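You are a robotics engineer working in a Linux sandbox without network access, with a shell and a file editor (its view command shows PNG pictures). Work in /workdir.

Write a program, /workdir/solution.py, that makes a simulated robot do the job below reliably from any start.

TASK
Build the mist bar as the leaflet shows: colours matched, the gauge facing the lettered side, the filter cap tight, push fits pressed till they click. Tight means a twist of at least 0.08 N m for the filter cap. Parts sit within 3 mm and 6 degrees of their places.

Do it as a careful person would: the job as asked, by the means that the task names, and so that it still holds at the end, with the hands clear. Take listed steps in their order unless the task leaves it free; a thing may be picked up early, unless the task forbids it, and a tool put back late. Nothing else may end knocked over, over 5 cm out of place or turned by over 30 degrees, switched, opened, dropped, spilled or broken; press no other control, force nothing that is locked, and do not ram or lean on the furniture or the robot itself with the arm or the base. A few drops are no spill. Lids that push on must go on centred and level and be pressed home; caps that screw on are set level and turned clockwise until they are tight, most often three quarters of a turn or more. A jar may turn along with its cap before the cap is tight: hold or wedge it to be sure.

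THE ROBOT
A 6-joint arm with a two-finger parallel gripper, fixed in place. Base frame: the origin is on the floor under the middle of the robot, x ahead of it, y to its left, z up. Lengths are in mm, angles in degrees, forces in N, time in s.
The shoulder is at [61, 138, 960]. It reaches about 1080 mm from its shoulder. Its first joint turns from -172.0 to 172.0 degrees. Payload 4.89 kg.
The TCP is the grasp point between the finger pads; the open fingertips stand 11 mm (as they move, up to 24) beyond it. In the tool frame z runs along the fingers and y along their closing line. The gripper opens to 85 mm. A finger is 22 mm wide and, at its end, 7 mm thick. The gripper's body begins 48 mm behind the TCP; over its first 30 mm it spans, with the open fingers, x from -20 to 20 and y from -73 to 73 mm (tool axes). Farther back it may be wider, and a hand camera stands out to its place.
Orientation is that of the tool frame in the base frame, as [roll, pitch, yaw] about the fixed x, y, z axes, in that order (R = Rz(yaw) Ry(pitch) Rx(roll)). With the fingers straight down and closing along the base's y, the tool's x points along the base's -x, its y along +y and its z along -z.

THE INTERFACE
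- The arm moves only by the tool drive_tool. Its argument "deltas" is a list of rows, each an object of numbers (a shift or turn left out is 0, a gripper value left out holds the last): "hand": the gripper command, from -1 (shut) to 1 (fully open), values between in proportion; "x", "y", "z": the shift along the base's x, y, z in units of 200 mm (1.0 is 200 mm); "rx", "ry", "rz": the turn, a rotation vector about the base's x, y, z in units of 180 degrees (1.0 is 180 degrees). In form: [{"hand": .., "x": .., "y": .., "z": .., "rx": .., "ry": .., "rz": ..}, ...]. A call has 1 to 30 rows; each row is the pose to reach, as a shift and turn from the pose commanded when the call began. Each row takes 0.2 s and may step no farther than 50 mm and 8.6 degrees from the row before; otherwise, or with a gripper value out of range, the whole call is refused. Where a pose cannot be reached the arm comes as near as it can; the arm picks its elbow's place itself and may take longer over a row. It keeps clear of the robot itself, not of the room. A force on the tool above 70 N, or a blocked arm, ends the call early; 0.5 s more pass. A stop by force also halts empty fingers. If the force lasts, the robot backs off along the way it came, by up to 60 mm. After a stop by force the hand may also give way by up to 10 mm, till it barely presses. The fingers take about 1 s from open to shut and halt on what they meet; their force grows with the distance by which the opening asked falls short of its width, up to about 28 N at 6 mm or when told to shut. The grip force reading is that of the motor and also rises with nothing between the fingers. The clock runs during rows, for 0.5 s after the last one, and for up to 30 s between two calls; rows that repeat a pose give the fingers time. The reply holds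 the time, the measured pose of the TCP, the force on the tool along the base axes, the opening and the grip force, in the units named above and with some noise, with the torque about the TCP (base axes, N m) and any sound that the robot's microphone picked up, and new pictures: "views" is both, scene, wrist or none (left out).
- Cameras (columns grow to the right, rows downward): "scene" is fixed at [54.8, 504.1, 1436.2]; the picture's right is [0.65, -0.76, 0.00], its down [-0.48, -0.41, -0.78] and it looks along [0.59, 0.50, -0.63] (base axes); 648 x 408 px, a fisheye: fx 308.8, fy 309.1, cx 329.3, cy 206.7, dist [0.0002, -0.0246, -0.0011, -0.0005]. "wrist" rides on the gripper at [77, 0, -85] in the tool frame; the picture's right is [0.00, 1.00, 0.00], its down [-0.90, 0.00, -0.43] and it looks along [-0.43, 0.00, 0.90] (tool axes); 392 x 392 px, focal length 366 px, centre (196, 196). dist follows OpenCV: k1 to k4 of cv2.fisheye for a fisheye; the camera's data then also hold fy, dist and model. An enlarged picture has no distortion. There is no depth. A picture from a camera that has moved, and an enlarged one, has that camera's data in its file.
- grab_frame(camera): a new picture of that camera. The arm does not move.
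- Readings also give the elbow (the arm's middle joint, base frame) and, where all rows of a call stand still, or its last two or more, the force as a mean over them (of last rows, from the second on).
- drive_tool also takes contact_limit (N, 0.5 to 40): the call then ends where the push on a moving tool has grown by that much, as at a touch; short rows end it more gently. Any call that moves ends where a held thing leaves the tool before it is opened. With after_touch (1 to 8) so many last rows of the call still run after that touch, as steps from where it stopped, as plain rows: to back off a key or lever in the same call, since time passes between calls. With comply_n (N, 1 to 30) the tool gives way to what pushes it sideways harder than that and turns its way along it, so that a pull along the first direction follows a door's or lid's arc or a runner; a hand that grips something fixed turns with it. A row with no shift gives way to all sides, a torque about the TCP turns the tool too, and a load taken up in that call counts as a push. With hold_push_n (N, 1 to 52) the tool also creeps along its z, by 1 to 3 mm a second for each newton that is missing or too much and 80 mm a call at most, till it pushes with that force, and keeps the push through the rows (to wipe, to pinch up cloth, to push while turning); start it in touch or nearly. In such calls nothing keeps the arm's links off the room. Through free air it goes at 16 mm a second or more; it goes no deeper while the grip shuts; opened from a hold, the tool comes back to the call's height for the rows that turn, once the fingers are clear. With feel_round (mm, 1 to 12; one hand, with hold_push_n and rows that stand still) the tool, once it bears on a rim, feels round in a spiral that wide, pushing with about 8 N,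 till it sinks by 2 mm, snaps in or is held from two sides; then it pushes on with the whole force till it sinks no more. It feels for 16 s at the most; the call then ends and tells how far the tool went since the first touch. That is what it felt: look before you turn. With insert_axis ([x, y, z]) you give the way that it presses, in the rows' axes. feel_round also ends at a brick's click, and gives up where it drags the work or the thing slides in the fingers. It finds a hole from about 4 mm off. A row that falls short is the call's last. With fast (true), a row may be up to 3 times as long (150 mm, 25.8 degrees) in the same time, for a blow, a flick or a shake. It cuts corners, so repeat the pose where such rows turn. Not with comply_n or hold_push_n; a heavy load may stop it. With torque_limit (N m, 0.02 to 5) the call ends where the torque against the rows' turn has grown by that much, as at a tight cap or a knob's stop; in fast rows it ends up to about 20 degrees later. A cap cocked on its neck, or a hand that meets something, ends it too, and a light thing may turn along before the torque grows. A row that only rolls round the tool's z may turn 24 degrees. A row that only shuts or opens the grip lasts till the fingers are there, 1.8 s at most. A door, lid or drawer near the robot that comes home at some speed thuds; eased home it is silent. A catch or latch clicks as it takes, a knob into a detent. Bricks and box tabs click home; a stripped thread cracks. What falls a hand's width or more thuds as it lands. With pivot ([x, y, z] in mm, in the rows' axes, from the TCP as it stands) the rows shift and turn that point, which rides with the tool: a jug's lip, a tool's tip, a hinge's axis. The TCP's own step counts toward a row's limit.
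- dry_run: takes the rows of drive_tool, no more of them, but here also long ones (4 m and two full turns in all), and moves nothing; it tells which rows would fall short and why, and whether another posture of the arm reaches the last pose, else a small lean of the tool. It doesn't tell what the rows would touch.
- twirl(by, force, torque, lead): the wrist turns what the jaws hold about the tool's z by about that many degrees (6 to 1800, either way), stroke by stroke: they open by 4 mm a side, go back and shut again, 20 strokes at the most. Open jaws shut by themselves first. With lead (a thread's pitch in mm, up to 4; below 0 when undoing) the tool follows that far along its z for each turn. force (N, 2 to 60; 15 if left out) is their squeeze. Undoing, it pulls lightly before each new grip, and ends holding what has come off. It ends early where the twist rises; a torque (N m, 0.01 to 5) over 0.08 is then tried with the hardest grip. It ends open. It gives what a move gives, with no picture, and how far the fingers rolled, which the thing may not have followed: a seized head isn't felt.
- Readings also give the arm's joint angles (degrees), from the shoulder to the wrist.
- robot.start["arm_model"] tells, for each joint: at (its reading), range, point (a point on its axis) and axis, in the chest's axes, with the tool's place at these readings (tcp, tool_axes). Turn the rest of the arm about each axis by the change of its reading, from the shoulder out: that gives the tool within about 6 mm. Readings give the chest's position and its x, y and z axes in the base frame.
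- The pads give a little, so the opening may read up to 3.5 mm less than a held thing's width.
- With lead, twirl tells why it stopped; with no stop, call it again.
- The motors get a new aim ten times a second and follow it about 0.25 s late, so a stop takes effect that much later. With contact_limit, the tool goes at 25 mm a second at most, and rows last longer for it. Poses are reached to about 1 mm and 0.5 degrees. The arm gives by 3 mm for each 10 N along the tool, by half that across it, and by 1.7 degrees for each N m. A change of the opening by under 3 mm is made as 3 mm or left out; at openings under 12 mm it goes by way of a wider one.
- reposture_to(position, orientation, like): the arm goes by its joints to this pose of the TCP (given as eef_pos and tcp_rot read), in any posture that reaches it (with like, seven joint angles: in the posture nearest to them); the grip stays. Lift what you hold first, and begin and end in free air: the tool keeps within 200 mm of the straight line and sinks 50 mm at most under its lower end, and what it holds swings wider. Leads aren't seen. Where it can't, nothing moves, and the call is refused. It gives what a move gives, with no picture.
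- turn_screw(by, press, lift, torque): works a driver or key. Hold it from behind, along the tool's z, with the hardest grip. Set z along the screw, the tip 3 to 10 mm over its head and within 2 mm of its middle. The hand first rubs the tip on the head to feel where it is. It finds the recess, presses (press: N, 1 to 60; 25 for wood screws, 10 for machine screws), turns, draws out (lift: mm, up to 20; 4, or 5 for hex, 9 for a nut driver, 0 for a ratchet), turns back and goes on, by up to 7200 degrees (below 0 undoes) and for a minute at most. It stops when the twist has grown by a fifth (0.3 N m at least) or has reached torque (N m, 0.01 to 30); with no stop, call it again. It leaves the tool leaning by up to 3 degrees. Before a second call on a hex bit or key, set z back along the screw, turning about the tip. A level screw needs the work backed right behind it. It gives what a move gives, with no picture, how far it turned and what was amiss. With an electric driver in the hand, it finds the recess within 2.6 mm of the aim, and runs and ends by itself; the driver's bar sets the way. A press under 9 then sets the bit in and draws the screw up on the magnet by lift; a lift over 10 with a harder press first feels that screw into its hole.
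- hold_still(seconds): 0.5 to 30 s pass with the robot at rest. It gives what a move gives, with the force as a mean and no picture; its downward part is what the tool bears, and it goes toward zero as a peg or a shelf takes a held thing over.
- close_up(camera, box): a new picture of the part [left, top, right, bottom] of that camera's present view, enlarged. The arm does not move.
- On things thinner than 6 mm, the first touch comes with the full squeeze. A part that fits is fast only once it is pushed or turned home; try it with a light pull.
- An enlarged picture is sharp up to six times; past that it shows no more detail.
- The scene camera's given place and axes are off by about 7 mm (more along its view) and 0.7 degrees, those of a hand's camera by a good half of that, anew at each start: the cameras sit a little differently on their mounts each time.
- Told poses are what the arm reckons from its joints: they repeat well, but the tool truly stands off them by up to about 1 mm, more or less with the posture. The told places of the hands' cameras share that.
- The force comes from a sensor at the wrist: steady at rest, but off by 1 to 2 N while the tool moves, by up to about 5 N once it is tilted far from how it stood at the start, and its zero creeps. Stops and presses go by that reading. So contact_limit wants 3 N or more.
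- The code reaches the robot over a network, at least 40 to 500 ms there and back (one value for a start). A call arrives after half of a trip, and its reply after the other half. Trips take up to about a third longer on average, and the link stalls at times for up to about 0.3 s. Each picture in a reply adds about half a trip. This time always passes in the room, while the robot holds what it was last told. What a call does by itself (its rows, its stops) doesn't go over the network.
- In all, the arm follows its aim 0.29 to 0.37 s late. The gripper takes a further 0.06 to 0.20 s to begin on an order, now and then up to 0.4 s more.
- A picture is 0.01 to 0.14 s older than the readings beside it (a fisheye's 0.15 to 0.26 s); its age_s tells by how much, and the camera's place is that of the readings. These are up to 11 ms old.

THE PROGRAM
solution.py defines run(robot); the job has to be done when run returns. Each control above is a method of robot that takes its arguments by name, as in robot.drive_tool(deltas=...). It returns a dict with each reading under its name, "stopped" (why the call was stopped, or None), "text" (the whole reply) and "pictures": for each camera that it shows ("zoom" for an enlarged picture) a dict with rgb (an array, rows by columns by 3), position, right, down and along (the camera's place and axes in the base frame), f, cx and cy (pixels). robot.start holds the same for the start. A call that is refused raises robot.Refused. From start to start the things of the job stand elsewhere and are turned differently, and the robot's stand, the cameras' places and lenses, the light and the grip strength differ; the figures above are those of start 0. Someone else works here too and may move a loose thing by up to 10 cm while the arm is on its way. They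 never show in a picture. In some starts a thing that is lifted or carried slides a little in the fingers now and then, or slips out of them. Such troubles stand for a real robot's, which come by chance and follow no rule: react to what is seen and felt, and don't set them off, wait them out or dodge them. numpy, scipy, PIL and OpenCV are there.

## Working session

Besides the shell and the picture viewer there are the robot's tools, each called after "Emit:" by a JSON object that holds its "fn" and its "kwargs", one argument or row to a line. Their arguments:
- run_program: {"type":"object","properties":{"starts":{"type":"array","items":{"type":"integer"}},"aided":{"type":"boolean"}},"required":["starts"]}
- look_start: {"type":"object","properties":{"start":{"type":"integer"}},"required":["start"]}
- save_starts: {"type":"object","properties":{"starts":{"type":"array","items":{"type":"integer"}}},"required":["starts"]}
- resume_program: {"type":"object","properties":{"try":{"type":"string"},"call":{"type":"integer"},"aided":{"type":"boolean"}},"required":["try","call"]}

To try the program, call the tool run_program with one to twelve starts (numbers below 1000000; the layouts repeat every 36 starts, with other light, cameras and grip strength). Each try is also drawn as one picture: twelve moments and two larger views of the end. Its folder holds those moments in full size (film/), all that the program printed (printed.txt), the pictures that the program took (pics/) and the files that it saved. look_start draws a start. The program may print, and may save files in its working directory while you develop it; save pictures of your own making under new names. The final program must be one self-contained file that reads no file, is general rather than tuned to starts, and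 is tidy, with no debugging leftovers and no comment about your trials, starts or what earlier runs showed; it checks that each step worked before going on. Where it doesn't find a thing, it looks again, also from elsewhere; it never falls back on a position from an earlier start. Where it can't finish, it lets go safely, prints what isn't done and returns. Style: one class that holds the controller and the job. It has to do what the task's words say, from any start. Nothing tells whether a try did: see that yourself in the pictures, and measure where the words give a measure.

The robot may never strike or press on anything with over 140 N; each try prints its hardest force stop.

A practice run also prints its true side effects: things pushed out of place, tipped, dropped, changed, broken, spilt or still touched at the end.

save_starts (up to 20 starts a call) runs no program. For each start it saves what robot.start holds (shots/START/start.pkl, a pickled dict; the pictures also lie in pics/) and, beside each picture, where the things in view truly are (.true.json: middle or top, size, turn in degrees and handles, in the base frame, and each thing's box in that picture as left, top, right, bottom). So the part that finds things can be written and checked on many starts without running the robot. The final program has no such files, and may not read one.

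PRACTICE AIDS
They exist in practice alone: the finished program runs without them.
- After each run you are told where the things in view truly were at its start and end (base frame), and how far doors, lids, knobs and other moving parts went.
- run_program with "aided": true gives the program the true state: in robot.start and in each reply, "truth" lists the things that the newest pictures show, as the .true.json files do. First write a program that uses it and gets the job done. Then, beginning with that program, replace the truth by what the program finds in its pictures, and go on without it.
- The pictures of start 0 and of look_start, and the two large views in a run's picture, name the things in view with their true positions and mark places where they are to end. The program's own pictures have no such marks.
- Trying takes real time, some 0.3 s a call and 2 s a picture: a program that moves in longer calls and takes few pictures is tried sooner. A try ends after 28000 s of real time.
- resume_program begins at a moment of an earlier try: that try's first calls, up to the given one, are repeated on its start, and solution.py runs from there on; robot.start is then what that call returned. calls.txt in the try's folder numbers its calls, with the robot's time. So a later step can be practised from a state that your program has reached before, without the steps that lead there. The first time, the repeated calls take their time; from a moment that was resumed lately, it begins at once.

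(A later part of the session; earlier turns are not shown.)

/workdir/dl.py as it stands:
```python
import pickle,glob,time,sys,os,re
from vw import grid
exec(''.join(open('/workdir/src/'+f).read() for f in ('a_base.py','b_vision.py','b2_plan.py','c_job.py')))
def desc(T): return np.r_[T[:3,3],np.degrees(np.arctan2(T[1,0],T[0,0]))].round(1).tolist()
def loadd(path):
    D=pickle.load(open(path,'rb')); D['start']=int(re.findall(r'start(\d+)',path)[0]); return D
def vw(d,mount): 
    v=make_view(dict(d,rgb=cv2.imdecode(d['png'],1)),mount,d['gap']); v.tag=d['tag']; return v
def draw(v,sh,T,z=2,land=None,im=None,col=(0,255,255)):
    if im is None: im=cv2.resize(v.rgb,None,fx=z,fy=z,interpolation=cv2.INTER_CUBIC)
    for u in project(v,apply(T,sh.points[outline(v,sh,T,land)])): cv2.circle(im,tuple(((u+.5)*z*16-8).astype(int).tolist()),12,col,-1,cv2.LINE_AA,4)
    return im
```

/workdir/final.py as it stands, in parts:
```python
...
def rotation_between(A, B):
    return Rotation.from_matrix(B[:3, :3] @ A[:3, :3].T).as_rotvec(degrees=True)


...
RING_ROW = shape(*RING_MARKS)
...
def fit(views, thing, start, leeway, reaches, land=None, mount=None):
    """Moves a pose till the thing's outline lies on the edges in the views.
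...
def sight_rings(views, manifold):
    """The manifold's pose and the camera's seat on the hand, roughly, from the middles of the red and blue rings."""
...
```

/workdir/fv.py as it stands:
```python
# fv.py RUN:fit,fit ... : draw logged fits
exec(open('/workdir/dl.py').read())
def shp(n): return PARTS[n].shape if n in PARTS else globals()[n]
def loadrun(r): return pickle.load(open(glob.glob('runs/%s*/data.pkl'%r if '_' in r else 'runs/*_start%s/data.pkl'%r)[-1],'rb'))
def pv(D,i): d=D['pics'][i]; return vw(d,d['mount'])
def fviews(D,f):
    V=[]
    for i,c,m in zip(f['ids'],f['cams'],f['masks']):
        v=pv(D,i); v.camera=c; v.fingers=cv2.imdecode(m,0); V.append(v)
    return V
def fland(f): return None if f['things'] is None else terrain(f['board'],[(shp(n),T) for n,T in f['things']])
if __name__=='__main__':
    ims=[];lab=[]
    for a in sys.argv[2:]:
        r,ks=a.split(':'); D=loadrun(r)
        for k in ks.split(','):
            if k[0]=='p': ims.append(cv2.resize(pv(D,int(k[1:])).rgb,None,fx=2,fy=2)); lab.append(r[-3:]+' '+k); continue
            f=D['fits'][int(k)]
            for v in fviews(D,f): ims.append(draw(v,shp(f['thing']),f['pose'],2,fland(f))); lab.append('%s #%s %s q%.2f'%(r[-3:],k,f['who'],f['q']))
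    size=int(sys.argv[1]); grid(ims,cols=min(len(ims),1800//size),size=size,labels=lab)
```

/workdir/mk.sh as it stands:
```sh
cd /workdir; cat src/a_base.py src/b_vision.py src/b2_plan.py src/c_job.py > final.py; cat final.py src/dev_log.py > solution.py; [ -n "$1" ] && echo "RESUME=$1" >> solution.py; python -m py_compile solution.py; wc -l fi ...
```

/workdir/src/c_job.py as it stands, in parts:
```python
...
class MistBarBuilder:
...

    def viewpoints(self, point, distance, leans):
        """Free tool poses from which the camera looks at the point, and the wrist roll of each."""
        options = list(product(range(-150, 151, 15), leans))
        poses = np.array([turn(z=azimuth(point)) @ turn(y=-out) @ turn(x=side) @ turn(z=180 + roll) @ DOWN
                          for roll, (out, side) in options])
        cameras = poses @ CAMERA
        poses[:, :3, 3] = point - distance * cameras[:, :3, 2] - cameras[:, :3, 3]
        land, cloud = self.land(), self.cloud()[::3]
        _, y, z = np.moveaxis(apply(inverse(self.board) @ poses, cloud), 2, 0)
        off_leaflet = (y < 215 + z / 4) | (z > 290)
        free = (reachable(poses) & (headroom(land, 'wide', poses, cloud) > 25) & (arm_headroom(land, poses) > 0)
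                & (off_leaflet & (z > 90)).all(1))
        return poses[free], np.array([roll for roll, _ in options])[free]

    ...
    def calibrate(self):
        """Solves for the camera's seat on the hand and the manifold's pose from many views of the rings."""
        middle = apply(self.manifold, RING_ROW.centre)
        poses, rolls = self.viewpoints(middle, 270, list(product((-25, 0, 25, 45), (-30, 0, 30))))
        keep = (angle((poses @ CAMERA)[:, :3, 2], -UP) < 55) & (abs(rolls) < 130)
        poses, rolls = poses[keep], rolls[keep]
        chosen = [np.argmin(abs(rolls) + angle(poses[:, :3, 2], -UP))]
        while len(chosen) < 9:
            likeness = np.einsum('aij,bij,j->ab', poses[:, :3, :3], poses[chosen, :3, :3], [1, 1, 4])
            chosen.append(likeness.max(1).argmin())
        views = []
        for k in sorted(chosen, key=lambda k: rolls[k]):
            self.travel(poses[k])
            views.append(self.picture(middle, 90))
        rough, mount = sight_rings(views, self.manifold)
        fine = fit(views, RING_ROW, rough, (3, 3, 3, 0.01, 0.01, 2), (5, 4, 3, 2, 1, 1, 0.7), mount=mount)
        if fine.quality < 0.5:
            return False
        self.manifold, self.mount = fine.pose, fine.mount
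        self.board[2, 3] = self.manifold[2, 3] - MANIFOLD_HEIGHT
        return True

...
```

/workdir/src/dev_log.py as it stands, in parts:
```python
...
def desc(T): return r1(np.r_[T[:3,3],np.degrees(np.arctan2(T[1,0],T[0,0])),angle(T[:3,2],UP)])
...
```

```bash
cd /workdir && for b in 020 021 025 028; do for r in runs/${b}_*; do echo -n "${r#runs/} "; grep -h "calibrate RING_ROW" $r/log.txt | head -1 | grep -o "q[0-9.]* " | tr -d '\n'; grep -h "\] calibrate (" $r/log.txt | head -1| tr -d ",'" | grep -o "\[[^]]*\] \[[^]]*\])" | tr -d '\n'; grep -h "get_bearings BOARD" $r/log.txt | grep -o " q[0-9.]*" | tr -d '\n'; echo; done; done | paste - - | cut -c1-200; cat > t37.py <<'E'
exec(open('/workdir/fv.py').read().split("if __name__")[0])
for r in sys.argv[1:]:
    D=loadrun(r); k=[k for k,f in enumerate(D['fits']) if f['who']=='calibrate'][0]; f=D['fits'][k]; M0=D['fits'][k-1]['pose']
    V=[pv(D,i) for i in f['ids']]
    rough,mount=sight_rings(V,M0); print(r,'rough',desc(rough),mount[:3,3].round(1),rotation_between(np.eye(4),mount).round(2))
    for n in range(4):
        g=fit(V,RING_ROW,rough,(3,3,3,0.01,0.01,2),(5,4,3,2,1,1,0.7),mount=mount); rough,mount=g.pose,g.mount
        print('   q%.2f'%g.quality,desc(rough),mount[:3,3].round(1),rotation_between(np.eye(4),mount).round(2))
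E
python t37.py 028_start3030 028_start3031 028_start3039 028_start3040 2>&1 | cut -c1-150
```

```text
020_start237 q0.90 [-2.0 -2.5 -0.2] [0.06 -0.45 0.18]) q0.49	020_start239 q0.83 [2.7 -2.0 -5.0] [0.03 -0.61 -0.69]) q0.50
020_start240 q0.86 [-0.7 0.2 -2.3] [0.28 -0.2 0.22]) q0.61	020_start241 q0.84 [0.0 -4.7 -4.8] [0.04 -0.07 -0.17]) q0.55
020_start242 q0.75 [2.7 -0.6 0.1] [0.02 -0.14 -0.37]) q0.48	020_start243 q0.87 [0.7 2.9 -5.6] [0.12 -0.23 0.49]) q0.48
020_start244 q0.85 [4.6 0.0 5.3] [-0.38 0.15 0.1]) q0.60	020_start245 q0.79 [-2.7 -0.6 -3.1] [0.12 0.14 0.23]) q0.51
020_start247 q0.86 [2.5 0.1 3.8] [0.12 0.06 -0.01]) q0.57	020_start248 q0.89 [3.0 -4.3 6.5] [0.1 0.25 -0.52]) q0.52
021_start249 q0.82 [1.8 -1.5 2.8] [0.43 -0.18 0.3]) q0.44	021_start250 q0.76 [-3.9 0.5 -0.8] [-0.17 0.16 -0.1]) q0.60
021_start251 q0.84 [-4.8 2.2 -2.2] [0.2 -0.19 -0.01]) q0.57	021_start252 q0.75 [0.7 -0.3 -1.8] [0.4 0.19 -0.9]) q0.45
021_start253 q0.75 [4.1 -2.0 -1.9] [-0.12 -0.16 0.35]) q0.43	021_start255 q0.24 [0.0 0.0 0.0] [0.0 0.0 0.0]) q0.43
021_start258 q0.82 [-2.3 -2.7 5.9] [-0.13 0.59 -0.23]) q0.65	021_start259 q0.86 [0.9 -1.9 1.2] [0.17 -0.49 -0.17]) q0.53
021_start266 q0.14 [0.0 0.0 0.0] [0.0 0.0 0.0])	021_start277 q0.92 [0.2 0.6 3.7] [-0.1 0.28 0.11]) q0.60
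025_start3026 q0.87 [-1.8 1.8 -1.2] [-0.15 -0.09 -0.61]) q0.48	025_start3027 q0.82 [2.8 0.2 -3.0] [-0.5 -0.44 0.31]) q0.54
025_start3028 q0.80 [0.3 1.8 1.8] [-0.1 0.54 -0.39]) q0.48	025_start3029 q0.80 [4.2 -2.2 -0.1] [0.01 0.33 -0.2]) q0.59
025_start3032 q0.83 [-0.1 0.7 -5.4] [0.04 0.26 0.37]) q0.53	025_start3034 q0.81 [3.1 0.2 -3.6] [0.3 -0.5 -0.18]) q0.54
025_start3037 q0.88 [-0.1 -1.6 7.6] [0.48 -0.6 -0.32]) q0.53	025_start3038 q0.86 [1.6 -3.7 -0.4] [0.11 0.26 0.27]) q0.51
025_start3046 q0.76 [5.7 -0.1 7.4] [-0.15 -0.05 -0.25]) q0.62	025_start3054 q0.81 [-1.6 1.3 6.5] [0.12 -0.35 0.36]) q0.45
028_start3024 q0.66 [-2.2 0.6 -0.9] [-0.2 0.38 -0.13]) q0.55	028_start3025 q0.89 [0.3 -0.1 -1.6] [0.51 0.18 0.08]) q0.59
028_start3030 q0.60 [0.5 1.0 3.6] [0.52 -0.39 1.45]) q0.16	028_start3031 q0.80 [0.8 0.3 -5.7] [-0.38 -0.05 1.14]) q0.27
028_start3033 q0.79 [-1.7 -1.3 3.1] [-0.34 0.01 0.32]) q0.54	028_start3035 q0.86 [2.7 -0.6 8.8] [0.03 0.13 -0.16]) q0.61
028_start3036 q0.87 [-2.3 1.0 4.6] [0.52 0.21 0.0]) q0.54	028_start3039 q0.69 [3.8 1.6 -2.0] [-0.6 -0.05 0.46]) q0.43
028_start3040 q0.83 [-3.3 -0.7 7.4] [0.28 -0.37 -0.02]) q0.63	028_start3041 q0.90 [1.3 3.4 0.1] [0.05 -0.46 0.41]) q0.55
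028_start3030 rough [587.4, 419.0, 770.6, -45.9] [-0.4  0.6  3.6] [ 0.43 -0.15  0.44]
   q0.60 [587.8, 419.4, 770.1, -47.1] [0.5 1.  3.6] [ 0.52 -0.39  1.45]
   q0.60 [587.8, 419.5, 770.1, -47.2] [0.6 1.1 3.6] [ 0.53 -0.42  1.53]
   q0.60 [587.8, 419.5, 770.1, -47.2] [0.7 1.1 3.6] [ 0.53 -0.42  1.54]
   q0.60 [587.8, 419.5, 770.1, -47.2] [0.7 1.1 3.6] [ 0.53 -0.43  1.54]
028_start3031 rough [639.4, 617.7, 770.9, -44.8] [-0.2  0.7 -5.8] [-0.31  0.15  0.51]
   q0.80 [639.7, 617.9, 770.4, -45.4] [ 0.8  0.3 -5.7] [-0.38 -0.05  1.14]
   q0.81 [639.7, 617.9, 770.4, -45.4] [ 0.9  0.3 -5.7] [-0.38 -0.07  1.18]
   q0.81 [639.7, 617.9, 770.4, -45.4] [ 0.9  0.3 -5.7] [-0.38 -0.07  1.18]
   q0.81 [639.7, 617.9, 770.4, -45.4] [ 0.9  0.3 -5.7] [-0.38 -0.07  1.19]
028_start3039 rough [515.7, 508.4, 770.5, 138.1] [ 3.2  1.8 -1.8] [-0.55  0.09  0.1 ]
   q0.69 [515.6, 508.3, 770.1, 137.7] [ 3.8  1.6 -2. ] [-0.6  -0.05  0.46]
   q0.69 [515.6, 508.3, 770.1, 137.7] [ 3.9  1.6 -2. ] [-0.6  -0.06  0.49]
   q0.69 [515.6, 508.3, 770.1, 137.7] [ 3.9  1.6 -2. ] [-0.6  -0.06  0.49]
   q0.69 [515.6, 508.3, 770.1, 137.7] [ 3.8  1.6 -2. ] [-0.6  -0.06  0.49]
028_start3040 rough [517.9, 486.4, 770.7, -46.0] [-3.2 -0.9  7.4] [ 0.23 -0.39 -0.02]
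   q0.83 [517.9, 486.4, 770.3, -46.0] [-3.3 -0.7  7.4] [ 0.28 -0.37 -0.02]
   q0.83 [517.9, 486.4, 770.3, -46.0] [-3.3 -0.7  7.4] [ 0.29 -0.37 -0.01]
   q0.83 [517.9, 486.4, 770.3, -46.0] [-3.3 -0.7  7.4] [ 0.28 -0.38 -0.01]
   q0.83 [517.9, 486.4, 770.3, -46.0] [-3.2 -0.7  7.4] [ 0.28 -0.38 -0.01]
```

```bash
cd /workdir && python - <<'E'
p='src/c_job.py'; s=open(p).read()
s=s.replace('''    def viewpoints(self, point, distance, leans):
        """Free tool poses from which the camera looks at the point, and the wrist roll of each."""
''','''    def viewpoints(self, point, distance, leans, aside=0):
        """Free tool poses from which the camera looks at the point, or by turns to its sides, and their wrist rolls."""
''')
s=s.replace('''        poses[:, :3, 3] = point - distance * cameras[:, :3, 2] - cameras[:, :3, 3]
''','''        offsets = np.resize([aside, -aside], (len(poses), 1)) * cameras[:, :3, 0]
        poses[:, :3, 3] = point + offsets - distance * cameras[:, :3, 2] - cameras[:, :3, 3]
''')
s=s.replace("list(product((-25, 0, 25, 45), (-30, 0, 30))))","list(product((-25, 0, 25, 45), (-30, 0, 30))), aside=55)")
open(p,'w').write(s)
E
cat src/dev_look.py; python - <<'E'
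import numpy as np
from itertools import product
opts=list(product(range(-150,151,15),list(product((-25, 0, 25, 45), (-30, 0, 30)))))
s=np.resize([1,-1],len(opts)); print([(o[1],int(k)) for o,k in zip(opts,s)][:13])
E
```

```text
TRUTH=[]
_ga=Spy.__getattr__
def _ga2(s,n):
    c=_ga(s,n)
    def call(**k):
        r=c(**k)
        if r.get('truth'): TRUTH.append(r['truth'])
        return r
    return call
Spy.__getattr__=_ga2
def run(robot):
    b=B[0]=MistBarBuilder(Spy(robot))
    try:
        ok=b.get_bearings(); out=['ok' if ok else 'FAIL','t%d'%b.reply['clock'],'missing',[p.name for p in b.missing()]]
        pickle.dump(TRUTH,open('truth.pkl','wb'))
        for p in b.missing(): out.append(b.search(p,None))
        snap(b,None,None)
        M=b.manifold.copy(); g=np.random.default_rng(int(robot.start['eef_pos'][0]*10+b.reply['clock']*7))
        b.manifold=shift(*g.uniform(-60,60,2))@M@turn(z=g.uniform(-20,20)); b.look_at_manifold(np.array([g.choice([-125,0,125]),0,10.]))
        out+=['refind',r1((b.manifold-M)[:3,3]),r1(rotation_between(M,b.manifold)[2])]
        print(*out)
    except Exception: traceback.print_exc(); log(traceback.format_exc())
    log('end cpu 0'); dump()
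[((-25, -30), 1), ((-25, 0), -1), ((-25, 30), 1), ((0, -30), -1), ((0, 0), 1), ((0, 30), -1), ((25, -30), 1), ((25, 0), -1), ((25, 30), 1), ((45, -30), -1), ((45, 0), 1), ((45, 30), -1), ((-25, -30), 1)]
```

```bash
cd /workdir && cat mk.sh && sh mk.sh && wc -l final.py solution.py && awk 'length>120' final.py | head && cat src/dev_look.py && diff tmp/final_v7.py final.py
```

```text
cd /workdir; cat src/a_base.py src/b_vision.py src/b2_plan.py src/c_job.py > final.py; cat final.py src/dev_log.py > solution.py; [ -n "$1" ] && echo "RESUME=$1" >> solution.py; python -m py_compile solution.py; wc -l final.py
1541 final.py
  1541 final.py
  1621 solution.py
  3162 total

TRUTH=[]
_ga=Spy.__getattr__
def _ga2(s,n):
    c=_ga(s,n)
    def call(**k):
        r=c(**k)
        if r.get('truth'): TRUTH.append(r['truth'])
        return r
    return call
Spy.__getattr__=_ga2
def run(robot):
    b=B[0]=MistBarBuilder(Spy(robot))
    try:
        ok=b.get_bearings(); out=['ok' if ok else 'FAIL','t%d'%b.reply['clock'],'missing',[p.name for p in b.missing()]]
        pickle.dump(TRUTH,open('truth.pkl','wb'))
        for p in b.missing(): out.append(b.search(p,None))
        snap(b,None,None)
        M=b.manifold.copy(); g=np.random.default_rng(int(robot.start['eef_pos'][0]*10+b.reply['clock']*7))
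        b.manifold=shift(*g.uniform(-60,60,2))@M@turn(z=g.uniform(-20,20)); b.look_at_manifold(np.array([g.choice([-125,0,125]),0,10.]))
        out+=['refind',r1((b.manifold-M)[:3,3]),r1(rotation_between(M,b.manifold)[2])]
        print(*out)
    except Exception: traceback.print_exc(); log(traceback.format_exc())
    log('end cpu 0'); dump()
1026,1027c1026,1027
<     def viewpoints(self, point, distance, leans):
<         """Free tool poses from which the camera looks at the point, and the wrist roll of each."""
---
>     def viewpoints(self, point, distance, leans, aside=0):
>         """Free tool poses from which the camera looks at the point, or by turns to its sides, and their wrist rolls."""
1032c1032,1033
<         poses[:, :3, 3] = point - distance * cameras[:, :3, 2] - cameras[:, :3, 3]
---
>         offsets = np.resize([aside, -aside], (len(poses), 1)) * cameras[:, :3, 0]
>         poses[:, :3, 3] = point + offsets - distance * cameras[:, :3, 2] - cameras[:, :3, 3]
1082c1083
<         poses, rolls = self.viewpoints(middle, 270, list(product((-25, 0, 25, 45), (-30, 0, 30))))
---
>         poses, rolls = self.viewpoints(middle, 270, list(product((-25, 0, 25, 45), (-30, 0, 30))), aside=55)
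```

```bash
cd /workdir; ls; ls tries 2>/dev/null | tail -20
```

```text
__pycache__
cal0.py
dl.py
eng0.py
exp_common.py
final.py
fv.py
geo0.py
heldv.py
lg.sh
lib0.py
mk.sh
mont.py
ortho0.py
pics
runs
sheet.py
shots
solution.py
src
st.py
start0
survey.py
t1.py
t10.py
t11.py
t12.py
t13.py
t14.py
t15.py
t16.py
t17.py
t18.py
t19.py
t2.py
t20.py
t21.py
t22.py
t23.py
t24.py
t25.py
t26.py
t27.py
t28.py
t29.py
t3.py
t30.py
t31.py
t32.py
t33.py
t34.py
t35.py
t36.py
t37.py
t4.py
t5.py
t6.py
t7.py
t8.py
t9.py
tmp
vw.py
```

```bash
cd /workdir && sed -n 1,420p final.py
```

```text
"""Builds the mist bar with the wrist camera and the force sensor.

The manifold is found by its coloured rings, which also calibrate the camera.  Loose parts are found by
colour and measured by fitting their outlines.  Grasps are chosen against a height map of the bench; a part
that cannot go to its seat in one grasp is first laid down in a better way.  Lengths are mm, angles degrees.
"""
from itertools import compress, product
from types import SimpleNamespace as Record

import cv2
import numpy as np
from scipy.optimize import least_squares
from scipy.spatial.transform import Rotation

UP = np.array([0.0, 0.0, 1.0])


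# ---------------------------------------------------------------- poses (4 x 4 matrices, also in stacks)

def unit(v):
    return v / np.maximum(np.linalg.norm(v, axis=-1, keepdims=True), 1e-9)


def pose(position=(0, 0, 0), axes=np.eye(3)):
    T = np.eye(4)
    T[:3, :3], T[:3, 3] = axes, position
    return T


def shift(x=0.0, y=0.0, z=0.0):
    return pose((x, y, z))


def turn(x=0.0, y=0.0, z=0.0):
    return pose(axes=Rotation.from_rotvec([x, y, z], degrees=True).as_matrix())


def apply(T, points):
    return points @ np.swapaxes(T[..., :3, :3], -1, -2) + (T[:3, 3] if T.ndim == 2 else T[..., None, :3, 3])


def inverse(T):
    return np.linalg.inv(T)


def rotation_between(A, B):
    return Rotation.from_matrix(B[:3, :3] @ A[:3, :3].T).as_rotvec(degrees=True)


def angle(u, v):
    return np.degrees(np.arccos(np.clip((u * v).sum(-1), -1, 1)))


def length(v):
    return np.linalg.norm(v, axis=-1)


# ---------------------------------------------------------------- the robot

SHOULDER = np.array([60.0, 0.0, 960.0])
UPPER_ARM, FOREARM, WRIST_OFFSET, WRIST_LINK, HAND = 425.0, 392.0, 134.0, 100.0, 242.0
JOINT_LOW = np.array([-165, -90, 10, -60, 22, -169])
JOINT_HIGH = np.array([165, 105, 150, 267, 158, 169])
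DOWN = turn(x=180)
CAMERA = pose((77, 0, -85), np.array([[0, -0.903, -0.43], [1, 0, 0], [0, -0.43, 0.903]]))
FULL_GAP, PAD_HALF_WIDTH = 85.0, 11.0


def azimuth(point):
    return np.degrees(np.arctan2(point[1] - SHOULDER[1], point[0] - SHOULDER[0]))


def polar(bearing, radius, z):
    return apply(turn(z=bearing), np.array([radius, 0, z])) + SHOULDER * (1, 1, 0)


def arm(T):
    """Joint angles (nan beyond reach) and points along the wrist and forearm, for the tool poses T."""
    x, z = T[..., :3, 0], T[..., :3, 2]
    wrist = T[..., :3, 3] - HAND * z
    w = wrist - SHOULDER
    with np.errstate(invalid='ignore'):
        q1 = np.arctan2(w[..., 1], w[..., 0]) - np.arcsin(WRIST_OFFSET / length(w[..., :2]))
        out = np.stack([np.cos(q1), np.sin(q1), 0 * q1], -1)
        side = np.cross(UP, out)
        pitch = np.arctan2(-(z * out).sum(-1), -z[..., 2])
        link = np.cos(pitch)[..., None] * out - np.sin(pitch)[..., None] * UP
        end = w - WRIST_LINK * link - WRIST_OFFSET * side
        q3 = np.arccos((length(end) ** 2 - UPPER_ARM ** 2 - FOREARM ** 2) / (2 * UPPER_ARM * FOREARM))
        q2 = (np.arctan2((end * out).sum(-1), end[..., 2])
              - np.arctan2(FOREARM * np.sin(q3), UPPER_ARM + FOREARM * np.cos(q3)))
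        q5 = np.arccos(np.clip((z * side).sum(-1), -1, 1))
        q6 = np.arctan2(-(x * np.cross(z, link)).sum(-1), -(x * link).sum(-1))
    points = [wrist, wrist - WRIST_LINK * link, SHOULDER + end + WRIST_OFFSET / 2 * side, SHOULDER + end]
    return np.degrees(np.stack([q1, q2, q3, q2 + q3 - pitch, q5, q6], -1)), np.stack(points, -2)


def reachable(T):
    q = arm(T)[0]
    return ((q > JOINT_LOW) & (q < JOINT_HIGH)).all(-1)


def wrist_angles(T):
    """The angles that make up a tool orientation; blending them keeps the wrist inside its range."""
    T = T.copy()
    while np.isnan(arm(T)[0]).any():
        T[:3, 3] -= 5 * unit(T[:3, 3] - SHOULDER)
    q = arm(T)[0]
    return np.array([q[0], q[1] + q[2] - q[3], q[4], q[5]])


def wrist_orientation(a):
    return turn(z=a[0]) @ turn(y=a[1]) @ turn(x=90 - a[2]) @ turn(z=180 - a[3]) @ DOWN


def straight(start, goal, step):
    """Poses along the line from start to goal, `step` mm or 8 degrees apart at most."""
    way, spin = goal[:3, 3] - start[:3, 3], rotation_between(start, goal)
    count = int(max(length(way) / step, length(spin) / 8)) + 1
    return [pose(start[:3, 3] + way * t, turn(*spin * t)[:3, :3] @ start[:3, :3])
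            for t in np.arange(1, count + 1) / count]


def swing(start, goal, z, step):
    """Poses from above start to above goal at the height z, round the base and drawn in where they are too far."""
    ends = [np.r_[azimuth(T[:3, 3]), length((T[:3, 3] - SHOULDER)[:2]), wrist_angles(T)] for T in (start, goal)]
    count = int(max(1.1 * length(goal[:2, 3] - start[:2, 3]) / step, abs(ends[1] - ends[0])[2:].sum() / 9)) + 2
    path = []
    for bearing, radius, *angles in np.linspace(*ends, count):
        T = shift(*polar(bearing, radius, z)) @ wrist_orientation(angles)
        while not arm(T)[0][2] > JOINT_LOW[2] and radius > 400:
            radius -= 3
            T[:3, 3] = polar(bearing, radius, z)
        path.append(T)


def fingertip(gap):
    """How far the fingertips stand beyond the TCP."""
    return 24 - 57 * (1 - np.sqrt(1 - ((gap / 2 - 6) / 57) ** 2))


def hand_boxes(gap):
    """Boxes (x, y and z ranges) that hold the hand in the tool frame; the first six are the fingers."""
    tip, y = fingertip(gap), gap / 2
    halves = [((-11, 11), (y, y + 7.5), (tip - 38, tip)),
              ((-9, 9), (y + 7.5, y + 13), (tip - 45, tip - 6)),
              ((-12, 12), (y + 7.5, y + 22), (tip - 50, tip - 35)),
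              ((-14, 14), (0, y + 33), (-66, tip - 42)),
              ((-22, 22), (0, y + 15), (-66, tip - 38)),
              ((-24, 24), (0, max(70, y + 33)), (-100, -52))]
    boxes = [(x, (s * y0, s * y1), z) for x, (y0, y1), z in halves for s in (1, -1)]
    return boxes + [((-47, 47), (-47, 47), (-HAND, -76)), ((40, 104), (-22, 22), (-120, -77)),
                    ((-68, -40), (-24, 24), (-138, -82))]


def hand_points(gap):
    points = []
    for number, box in enumerate(hand_boxes(gap)):
        step = 4 if number < 4 else 10 if number < 12 else 16
        ticks = [np.linspace(a, b, int(abs(b - a) / step) + 2) for a, b in box]
        grid = np.stack(np.meshgrid(*ticks, indexing='ij'), -1)
        shell = np.ones(grid.shape[:3], bool)
        shell[1:-1, 1:-1, 1:-1] = False
        points.append(grid[shell])
    return np.concatenate(points).astype(np.float32)


# ---------------------------------------------------------------- shapes of the things

def round_section(radius=lambda t: 1.0, count=72):
    t = np.linspace(0, 2 * np.pi, count, endpoint=False)
    return np.stack([radius(t) * np.cos(t), radius(t) * np.sin(t)], -1)


def box_section(a, b, step=3.0):
    corners = np.array([(a, -b), (a, b), (-a, b), (-a, -b), (a, -b)], float)
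    return np.concatenate([np.linspace(p, q, int(length(q - p) / step), endpoint=False)
                           for p, q in zip(corners, corners[1:])])


def solid(profile, section=round_section(), frame=np.eye(4)):
    """A body swept from a section.  Profile rows are (scale, height, material of the band that follows)."""
    scale, height = np.array([row[:2] for row in profile], float).T
    count = len(section)
    rings = apply(frame, np.dstack([scale[:, None, None] * section, np.repeat(height[:, None], count, 1)]))
    ahead = np.roll(rings, -1, 1)
    normals = unit(np.cross(ahead[:-1] - rings[1:], ahead[1:] - rings[:-1]))
    edges, skin, bands = [], [], []
    for i, (_, _, material) in enumerate(profile[:-1]):
        rise, rim = rings[i + 1] - rings[i], ahead[i] - rings[i]
        pieces = int(length(rise).max() / 1.5) + 1
        rows = [rings[i] + rise * (k + 0.5) / pieces for k in range(pieces)]
        skin += rows + [rings[i]]
        if abs(height[i + 1] - height[i]) > 0.3:
            bands.append((rings[i:i + 2].reshape(-1, 3), material))
            edges += [(row, unit(rise), normals[i], np.roll(normals[i], 1, 0), np.zeros(count, bool),
                       length(rise) / pieces) for row in rows]
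        if i:
            edges.append((rings[i] + rim / 2, unit(rim), normals[i - 1], normals[i],
                          np.full(count, material != profile[i - 1][2]), length(rim)))
    return Record(edges=edges, skin=skin, bands=bands, frame=frame, scale=scale,
                  height=height + 1e-6 * np.arange(len(height)),
                  bearings=np.arctan2(section[:, 1], section[:, 0]), radii=length(section))


def shape(*solids):
    """Joins solids.  Each edge sample has a tangent, the normals on its two sides and its share of length."""
    points, tangents, left, right, seam, span = map(np.concatenate, zip(*[e for s in solids for e in s.edges]))
    centre = (points.min(0) + points.max(0)) / 2
    return Record(solids=solids, points=points, tangents=tangents, left=left, right=right, seam=seam, span=span,
                  skin=np.concatenate([row for s in solids for row in s.skin]), centre=centre,
                  bands=[band for s in solids for band in s.bands], radius=length(points - centre).max())


def end_over_end(thing):
    return shift(*thing.centre) @ turn(y=180) @ shift(*-thing.centre)


def block(a, b, low, high, frame=np.eye(4), step=3.0):
    return solid([(0, low, 'side'), (1, low, 'side'), (1, high, 'top'), (0, high, 'top')],
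                 box_section(a, b, step), frame)


def painted_ring(x, radius, height):
    return solid([(radius + 1, height, 'top'), (radius, height, 'paint'), (0, height, 'paint')], frame=shift(x=x))


def riser_shape(size):
    return shape(solid([(0, 0, 'brass'), (3.5, 0, 'brass'), (5, 2, 'brass'), (5, 14, 'body'), (7.5, 14, 'body'),
                        (7.5, size - 9, 'body'), (4, size - 9, 'brass'), (4, size - 2, 'brass'),
                        (2.7, size, 'brass'), (0, size, 'brass')]))


HEXAGON = round_section(lambda t: 1 / np.cos(t % (np.pi / 3) - np.pi / 6))
NOZZLE = shape(solid([(0, 0, 'hole'), (4.3, 0, 'foot'), (9.5, 0, 'body'), (9.5, 16, 'body'), (6, 21, 'body'),
                      (4.5, 21, 'brass'), (3.5, 26, 'brass'), (0, 26, 'brass')]))
CARTRIDGE = shape(solid([(0, 0, 'body'), (6.6, 0, 'body'), (8, 2, 'body'), (8, 42, 'body'), (6.6, 44, 'body'),
                         (0, 44, 'body')]))
CAP = shape(solid([(0, 0, 'hole'), (12.5, 0, 'body'), (18.2, 0, 'body'), (18.2, 25, 'body'), (15.2, 30.5, 'top'),
                   (0, 30.5, 'top')]))
WHEEL = shape(solid([(0, 0, 'body'), (8, 0, 'body'), (8, 10.6, 'body'), (0, 10.6, 'body')]),
              solid([(0, 10.5, 'body'), (17, 10.5, 'body'), (18.46, 12, 'body'), (18.46, 21, 'body'),
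                     (17, 22.5, 'body'), (0, 22.5, 'body')], round_section(lambda t: 1 - 0.0563 * np.cos(8 * t), 96)),
              solid([(6, 22.5, 'body'), (4.9, 22.5, 'brass'), (3.9, 23.5, 'brass'), (0, 23.5, 'brass')]))
DIAL = shift(z=43)
GAUGE = shape(solid([(0, 0, 'brass'), (3.8, 0, 'brass'), (5, 2, 'brass'), (5, 14, 'brass'), (0, 14, 'brass')]),
              solid([(0, 13.7, 'brass'), (6.93, 13.7, 'brass'), (6.93, 25, 'brass'), (0, 25, 'brass')], HEXAGON,
                    turn(z=30)),
              solid([(0, -9.1, 'body'), (18.7, -9.1, 'body'), (20, -7.9, 'body'), (20, 7.9, 'body'),
                     (18.7, 9.1, 'body'), (0, 9.1, 'body')], frame=DIAL @ turn(x=90)))

# The manifold's frame lies in its top face; x runs from the filter to the gauge and the lettering faces -y.
MANIFOLD_HEIGHT, BOARD_THICKNESS = 38.0, 12.0
FILTER_X, VALVE_X, GAUGE_X, NECK_TOP = -125, -75, 125, 8.0
RINGS = {'red': -25, 'yellow': 25, 'blue': 75}
RISER_SIZES = {'red': 51, 'yellow': 63, 'blue': 75}
RING_MARKS = [painted_ring(x, 13.8, 0.35) for x in RINGS.values()]
FITTINGS = [solid([(12, 0, 'brass'), (12, NECK_TOP, 'brass'), (8.6, NECK_TOP, 'hole'), (0, NECK_TOP, 'hole')],
                  frame=shift(x=FILTER_X)),
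            solid([(7.8, 0, 'brass'), (7.8, 7, 'brass'), (0, 7, 'brass')], HEXAGON, shift(x=VALVE_X) @ turn(z=30)),
            solid([(4, 7, 'brass'), (4, 17, 'brass'), (3, 18, 'brass'), (0, 18, 'brass')], frame=shift(x=VALVE_X))]
RING_ROW = shape(*RING_MARKS)
MANIFOLD_TOP = shape(*RING_MARKS, *FITTINGS, painted_ring(GAUGE_X, 5.4, 0),
                     solid([(1.01, -0.2, 'side'), (1, -0.2, 'top'), (0.99, -0.2, 'top')], box_section(149.7, 22.8)))
MANIFOLD = shape(*FITTINGS, block(150, 23, -32, 0), block(155, 40, -MANIFOLD_HEIGHT, -32),
                 solid([(5, 0, 'brass'), (5, 16, 'brass'), (0, 16, 'brass')], frame=shift(-150, 0, -15) @ turn(y=-90)))

# The board's frame lies in its top face, with y away from the robot.  Holders are (x, y, half width, height).
# Parts are sought on the board and on the bench that surrounds it.
BOARD_HALF, SURROUND = (390, 160), 140
BOARD = shape(block(*BOARD_HALF, -BOARD_THICKNESS, 0, step=6.0))
HOLDERS = [(215, -35, 12, 12), (275, -35, 12, 12), (335, -35, 12, 12), (-260, -32, 12, 12), (-215, -112, 15, 12),
           (0, 125, 15, 6)]


# ---------------------------------------------------------------- the parts, in the leaflet's order

LEANS = (0, 15, 30, 38, 45, 52, 60, 75, 90, 110, 135, 180)


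def grip(width, low, high, across=0.0, frame=np.eye(4), leans=LEANS):
    """Grasps that close along the frame's y on a patch: from low to high on its z, and `across` to each side."""
    x, z = np.meshgrid(np.arange(-across, across + 0.1), np.arange(low, high + 0.1))
    patch, tip, grasps = np.column_stack([x.ravel(), 0 * x.ravel(), z.ravel()]), fingertip(width), []
    for lean, side in product(leans, (1, -1)):
        T = turn(y=side * lean) @ DOWN
        corners = apply(T, np.array([(PAD_HALF_WIDTH, 0, tip), (-PAD_HALF_WIDTH, 0, tip)]))
        for beyond, lowest in product((4, 5.5, 7, 11, 15), np.linspace(low - 16, high - 3, 9)):
            G = shift(-side * beyond - side * (side * corners[:, 0]).min(), 0, lowest - corners[:, 2].min()) @ T
            points = apply(inverse(G), patch)
            inside = np.min([PAD_HALF_WIDTH - abs(points[:, 0]), tip - points[:, 2], points[:, 2] - tip + 34], 0)
            if inside.max() > 2.7:
                touch = patch[inside > 0]
                grasps.append(Record(pose=frame @ G, width=width, middle=apply(frame, touch.mean(0)), rough=False,
                                     cost=6 / inside.max() + 12 / (1 + length(np.ptp(touch, axis=0)))))
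    return grasps


def part(name, thing, colour, seat, entry, grasps, **traits):
    """A part meets its seat's mouth `entry` mm above the seat and is let go `short` mm above it.

    It looks alike after each `step` of spin; `looks` and `phases` are the spins that the search for it tries.
    One that `rocks` has so much play on its seat that it can click home while leaning.
    """
    for grasp in grasps:
        grasp.cost += length(grasp.middle - thing.centre) / 25
    usual = dict(joint='push', short=0, step=15, stands=True, reversible=False, rocks=False, looks=(0,), phases=(0,))
    return Record(name=name, shape=thing, colour=colour, seat=seat, entry=entry, grasps=grasps, **usual | traits)


PARTS = {each.name: each for each in [
    part('filter cartridge', CARTRIDGE, 'grey', shift(x=FILTER_X, z=-20), 28, grip(16, 2, 42),
         joint='drop', short=13, reversible=True),
    part('filter cap', CAP, 'grey', shift(x=FILTER_X, z=0.8), 23, grip(36, 1, 25), joint='screw', short=5.8),
    part('valve wheel', WHEEL, 'green', shift(x=VALVE_X, z=7.8) @ turn(z=22.5), 10.2, grip(37, 12, 21, 3),
         step=45, phases=(0, 15, 30)),
    *[part(f'{colour} riser', riser_shape(size), colour, shift(x=RINGS[colour], z=-14), 14, grip(15, 14, size - 9),
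           stands=False) for colour, size in RISER_SIZES.items()],
    *[part(f'{colour} nozzle', NOZZLE, colour, shift(x=RINGS[colour], z=size - 23), 9, grip(19, 0, 16), rocks=True)
      for colour, size in RISER_SIZES.items()],
    part('gauge', GAUGE, 'grey', shift(x=GAUGE_X, z=-14), 14,
         [grasp for spin in (0, 180) for grasp in grip(18, -12, 12, 12, DIAL @ turn(z=spin), LEANS[:6])
          + grip(40, -1, 1, 8, DIAL @ turn(z=spin + 90))], step=360, stands=False, looks=(90, 0))]}


# ---------------------------------------------------------------- height map of the bench, in the board's frame

MAP_HALF = (680, 360)
# What stands beside and behind the board, as (left, right, front, height): the next tables, their load, the leaflet.
FURNITURE = [(445, np.inf, -np.inf, 40), (-np.inf, -520, -90, 200), (-260, 260, 290, 270), (-np.inf, -660, -90, 400),
             (660, np.inf, -90, 400)]


def cells(board, points):
    local = (points[..., :2] - board[:2, 3]) @ board[:2, :2]
    return tuple(np.clip(local[..., k] + MAP_HALF[k] + 0.5, 0, 2 * MAP_HALF[k] - 1).astype(np.intp) for k in (1, 0))


def spread_out(image, radius):
    return cv2.dilate(image, cv2.getStructuringElement(cv2.MORPH_ELLIPSE, (2 * radius + 1,) * 2))


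def terrain(board, things):
    """Heights of the bench and of the (shape, pose) things: as they are, and with margins for hand and arm."""
    y, x = np.ogrid[-MAP_HALF[1]:MAP_HALF[1], -MAP_HALF[0]:MAP_HALF[0]]
    ground = np.where((abs(x) <= BOARD_HALF[0]) & (abs(y) <= BOARD_HALF[1]), 0, -BOARD_THICKNESS).astype(np.float32)
    solids = np.full_like(ground, -100)
    for hx, hy, half, height in HOLDERS:
        solids[(abs(x - hx) <= half) & (abs(y - hy) <= half)] = height
    for thing, T in things:
        points = apply(T, thing.skin)
        np.maximum.at(solids, cells(board, points), (points[:, 2] - board[2, 3]).astype(np.float32))
    solids = cv2.morphologyEx(solids, cv2.MORPH_CLOSE, np.ones((3, 3), np.uint8))
    room = np.full_like(ground, -100)
    for left, right, front, height in FURNITURE:
        room[(x > left) & (x < right) & (y > front)] = height
    exact, level = np.maximum(ground, solids), np.float32(board[2, 3])
    near = np.maximum(spread_out(exact, 2), room)
    wide = np.maximum(np.maximum(spread_out(ground, 5), spread_out(solids, 6) + 4), room)
    return Record(board=board, exact=exact + level, near=near + level, wide=wide + level,
                  arm=cv2.dilate(near, np.ones((101, 101), np.uint8)) + level)


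def headroom(land, layer, T, points):
    """The least height of the points, carried by the poses T, over a layer of the terrain."""
    placed = apply(T.astype(np.float32), points)
    return (placed[..., 2] - getattr(land, layer)[cells(land.board, placed)]).min(-1)


def arm_headroom(land, T):
    points = np.nan_to_num(arm(T)[1])
    return (points[..., 2] - land.arm[cells(land.board, points)]).min(-1) - 62


def out_of_sight(land, points, eye):
    ray = points[:, None] + unit(eye - points)[:, None] * np.arange(1.5, 110, 2.0)[:, None]
    return (ray[..., 2] < land.exact[cells(land.board, ray)] - 1).any(1)


# ---------------------------------------------------------------- pictures

BOARD_HUES = np.array([0.2, 0.33])


def make_view(picture, mount, gap):
    axes = Rotation.from_matrix(np.column_stack([picture[k] for k in ('right', 'down', 'along')])).as_matrix()
    told, rgb = pose(picture['position'], axes), np.asarray(picture['rgb'], np.float32)
    smooth = cv2.GaussianBlur(rgb, (0, 0), 0.8)
    r, g, b = np.log(smooth + 25).transpose(2, 0, 1)
    view = Record(told=told, camera=told @ mount, f=picture['f'], centre=np.array([picture['cx'], picture['cy']]) - 0.5,
                  rgb=rgb, smooth=smooth, tint=np.dstack([r - g, g - b, g / 4]), size=np.array(rgb.shape[1::-1]))
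    fingers = [apply(told @ inverse(CAMERA), np.array(list(product(*box)))) for box in hand_boxes(gap)[:6]]
    view.fingers = paint(view, fingers)
    return view


def project(view, points):
    local = (points - view.camera[:3, 3]) @ view.camera[:3, :3]
    return local[..., :2] / np.maximum(local[..., 2:], 5.0) * view.f + view.centre


def on_plane(view, pixel, z):
    ray = view.camera[:3, :3] @ np.append((pixel - view.centre) / view.f, 1)
    return view.camera[:3, 3] + ray * (z - view.camera[2, 3]) / ray[2]


def scale_at(view, point):
    return view.f / ((point - view.camera[:3, 3]) @ view.camera[:3, 2])


def sample(image, pixels, outside=0.0):
    pixels = pixels.astype(np.float32)
    return cv2.remap(image, pixels[..., 0], pixels[..., 1], cv2.INTER_LINEAR, borderValue=(outside,) * 4)


def paint(view, clouds):
    """The part of the picture that the convex hulls of the point clouds cover."""
    mask = np.zeros(view.size[::-1], np.uint8)
    for cloud in clouds:
```

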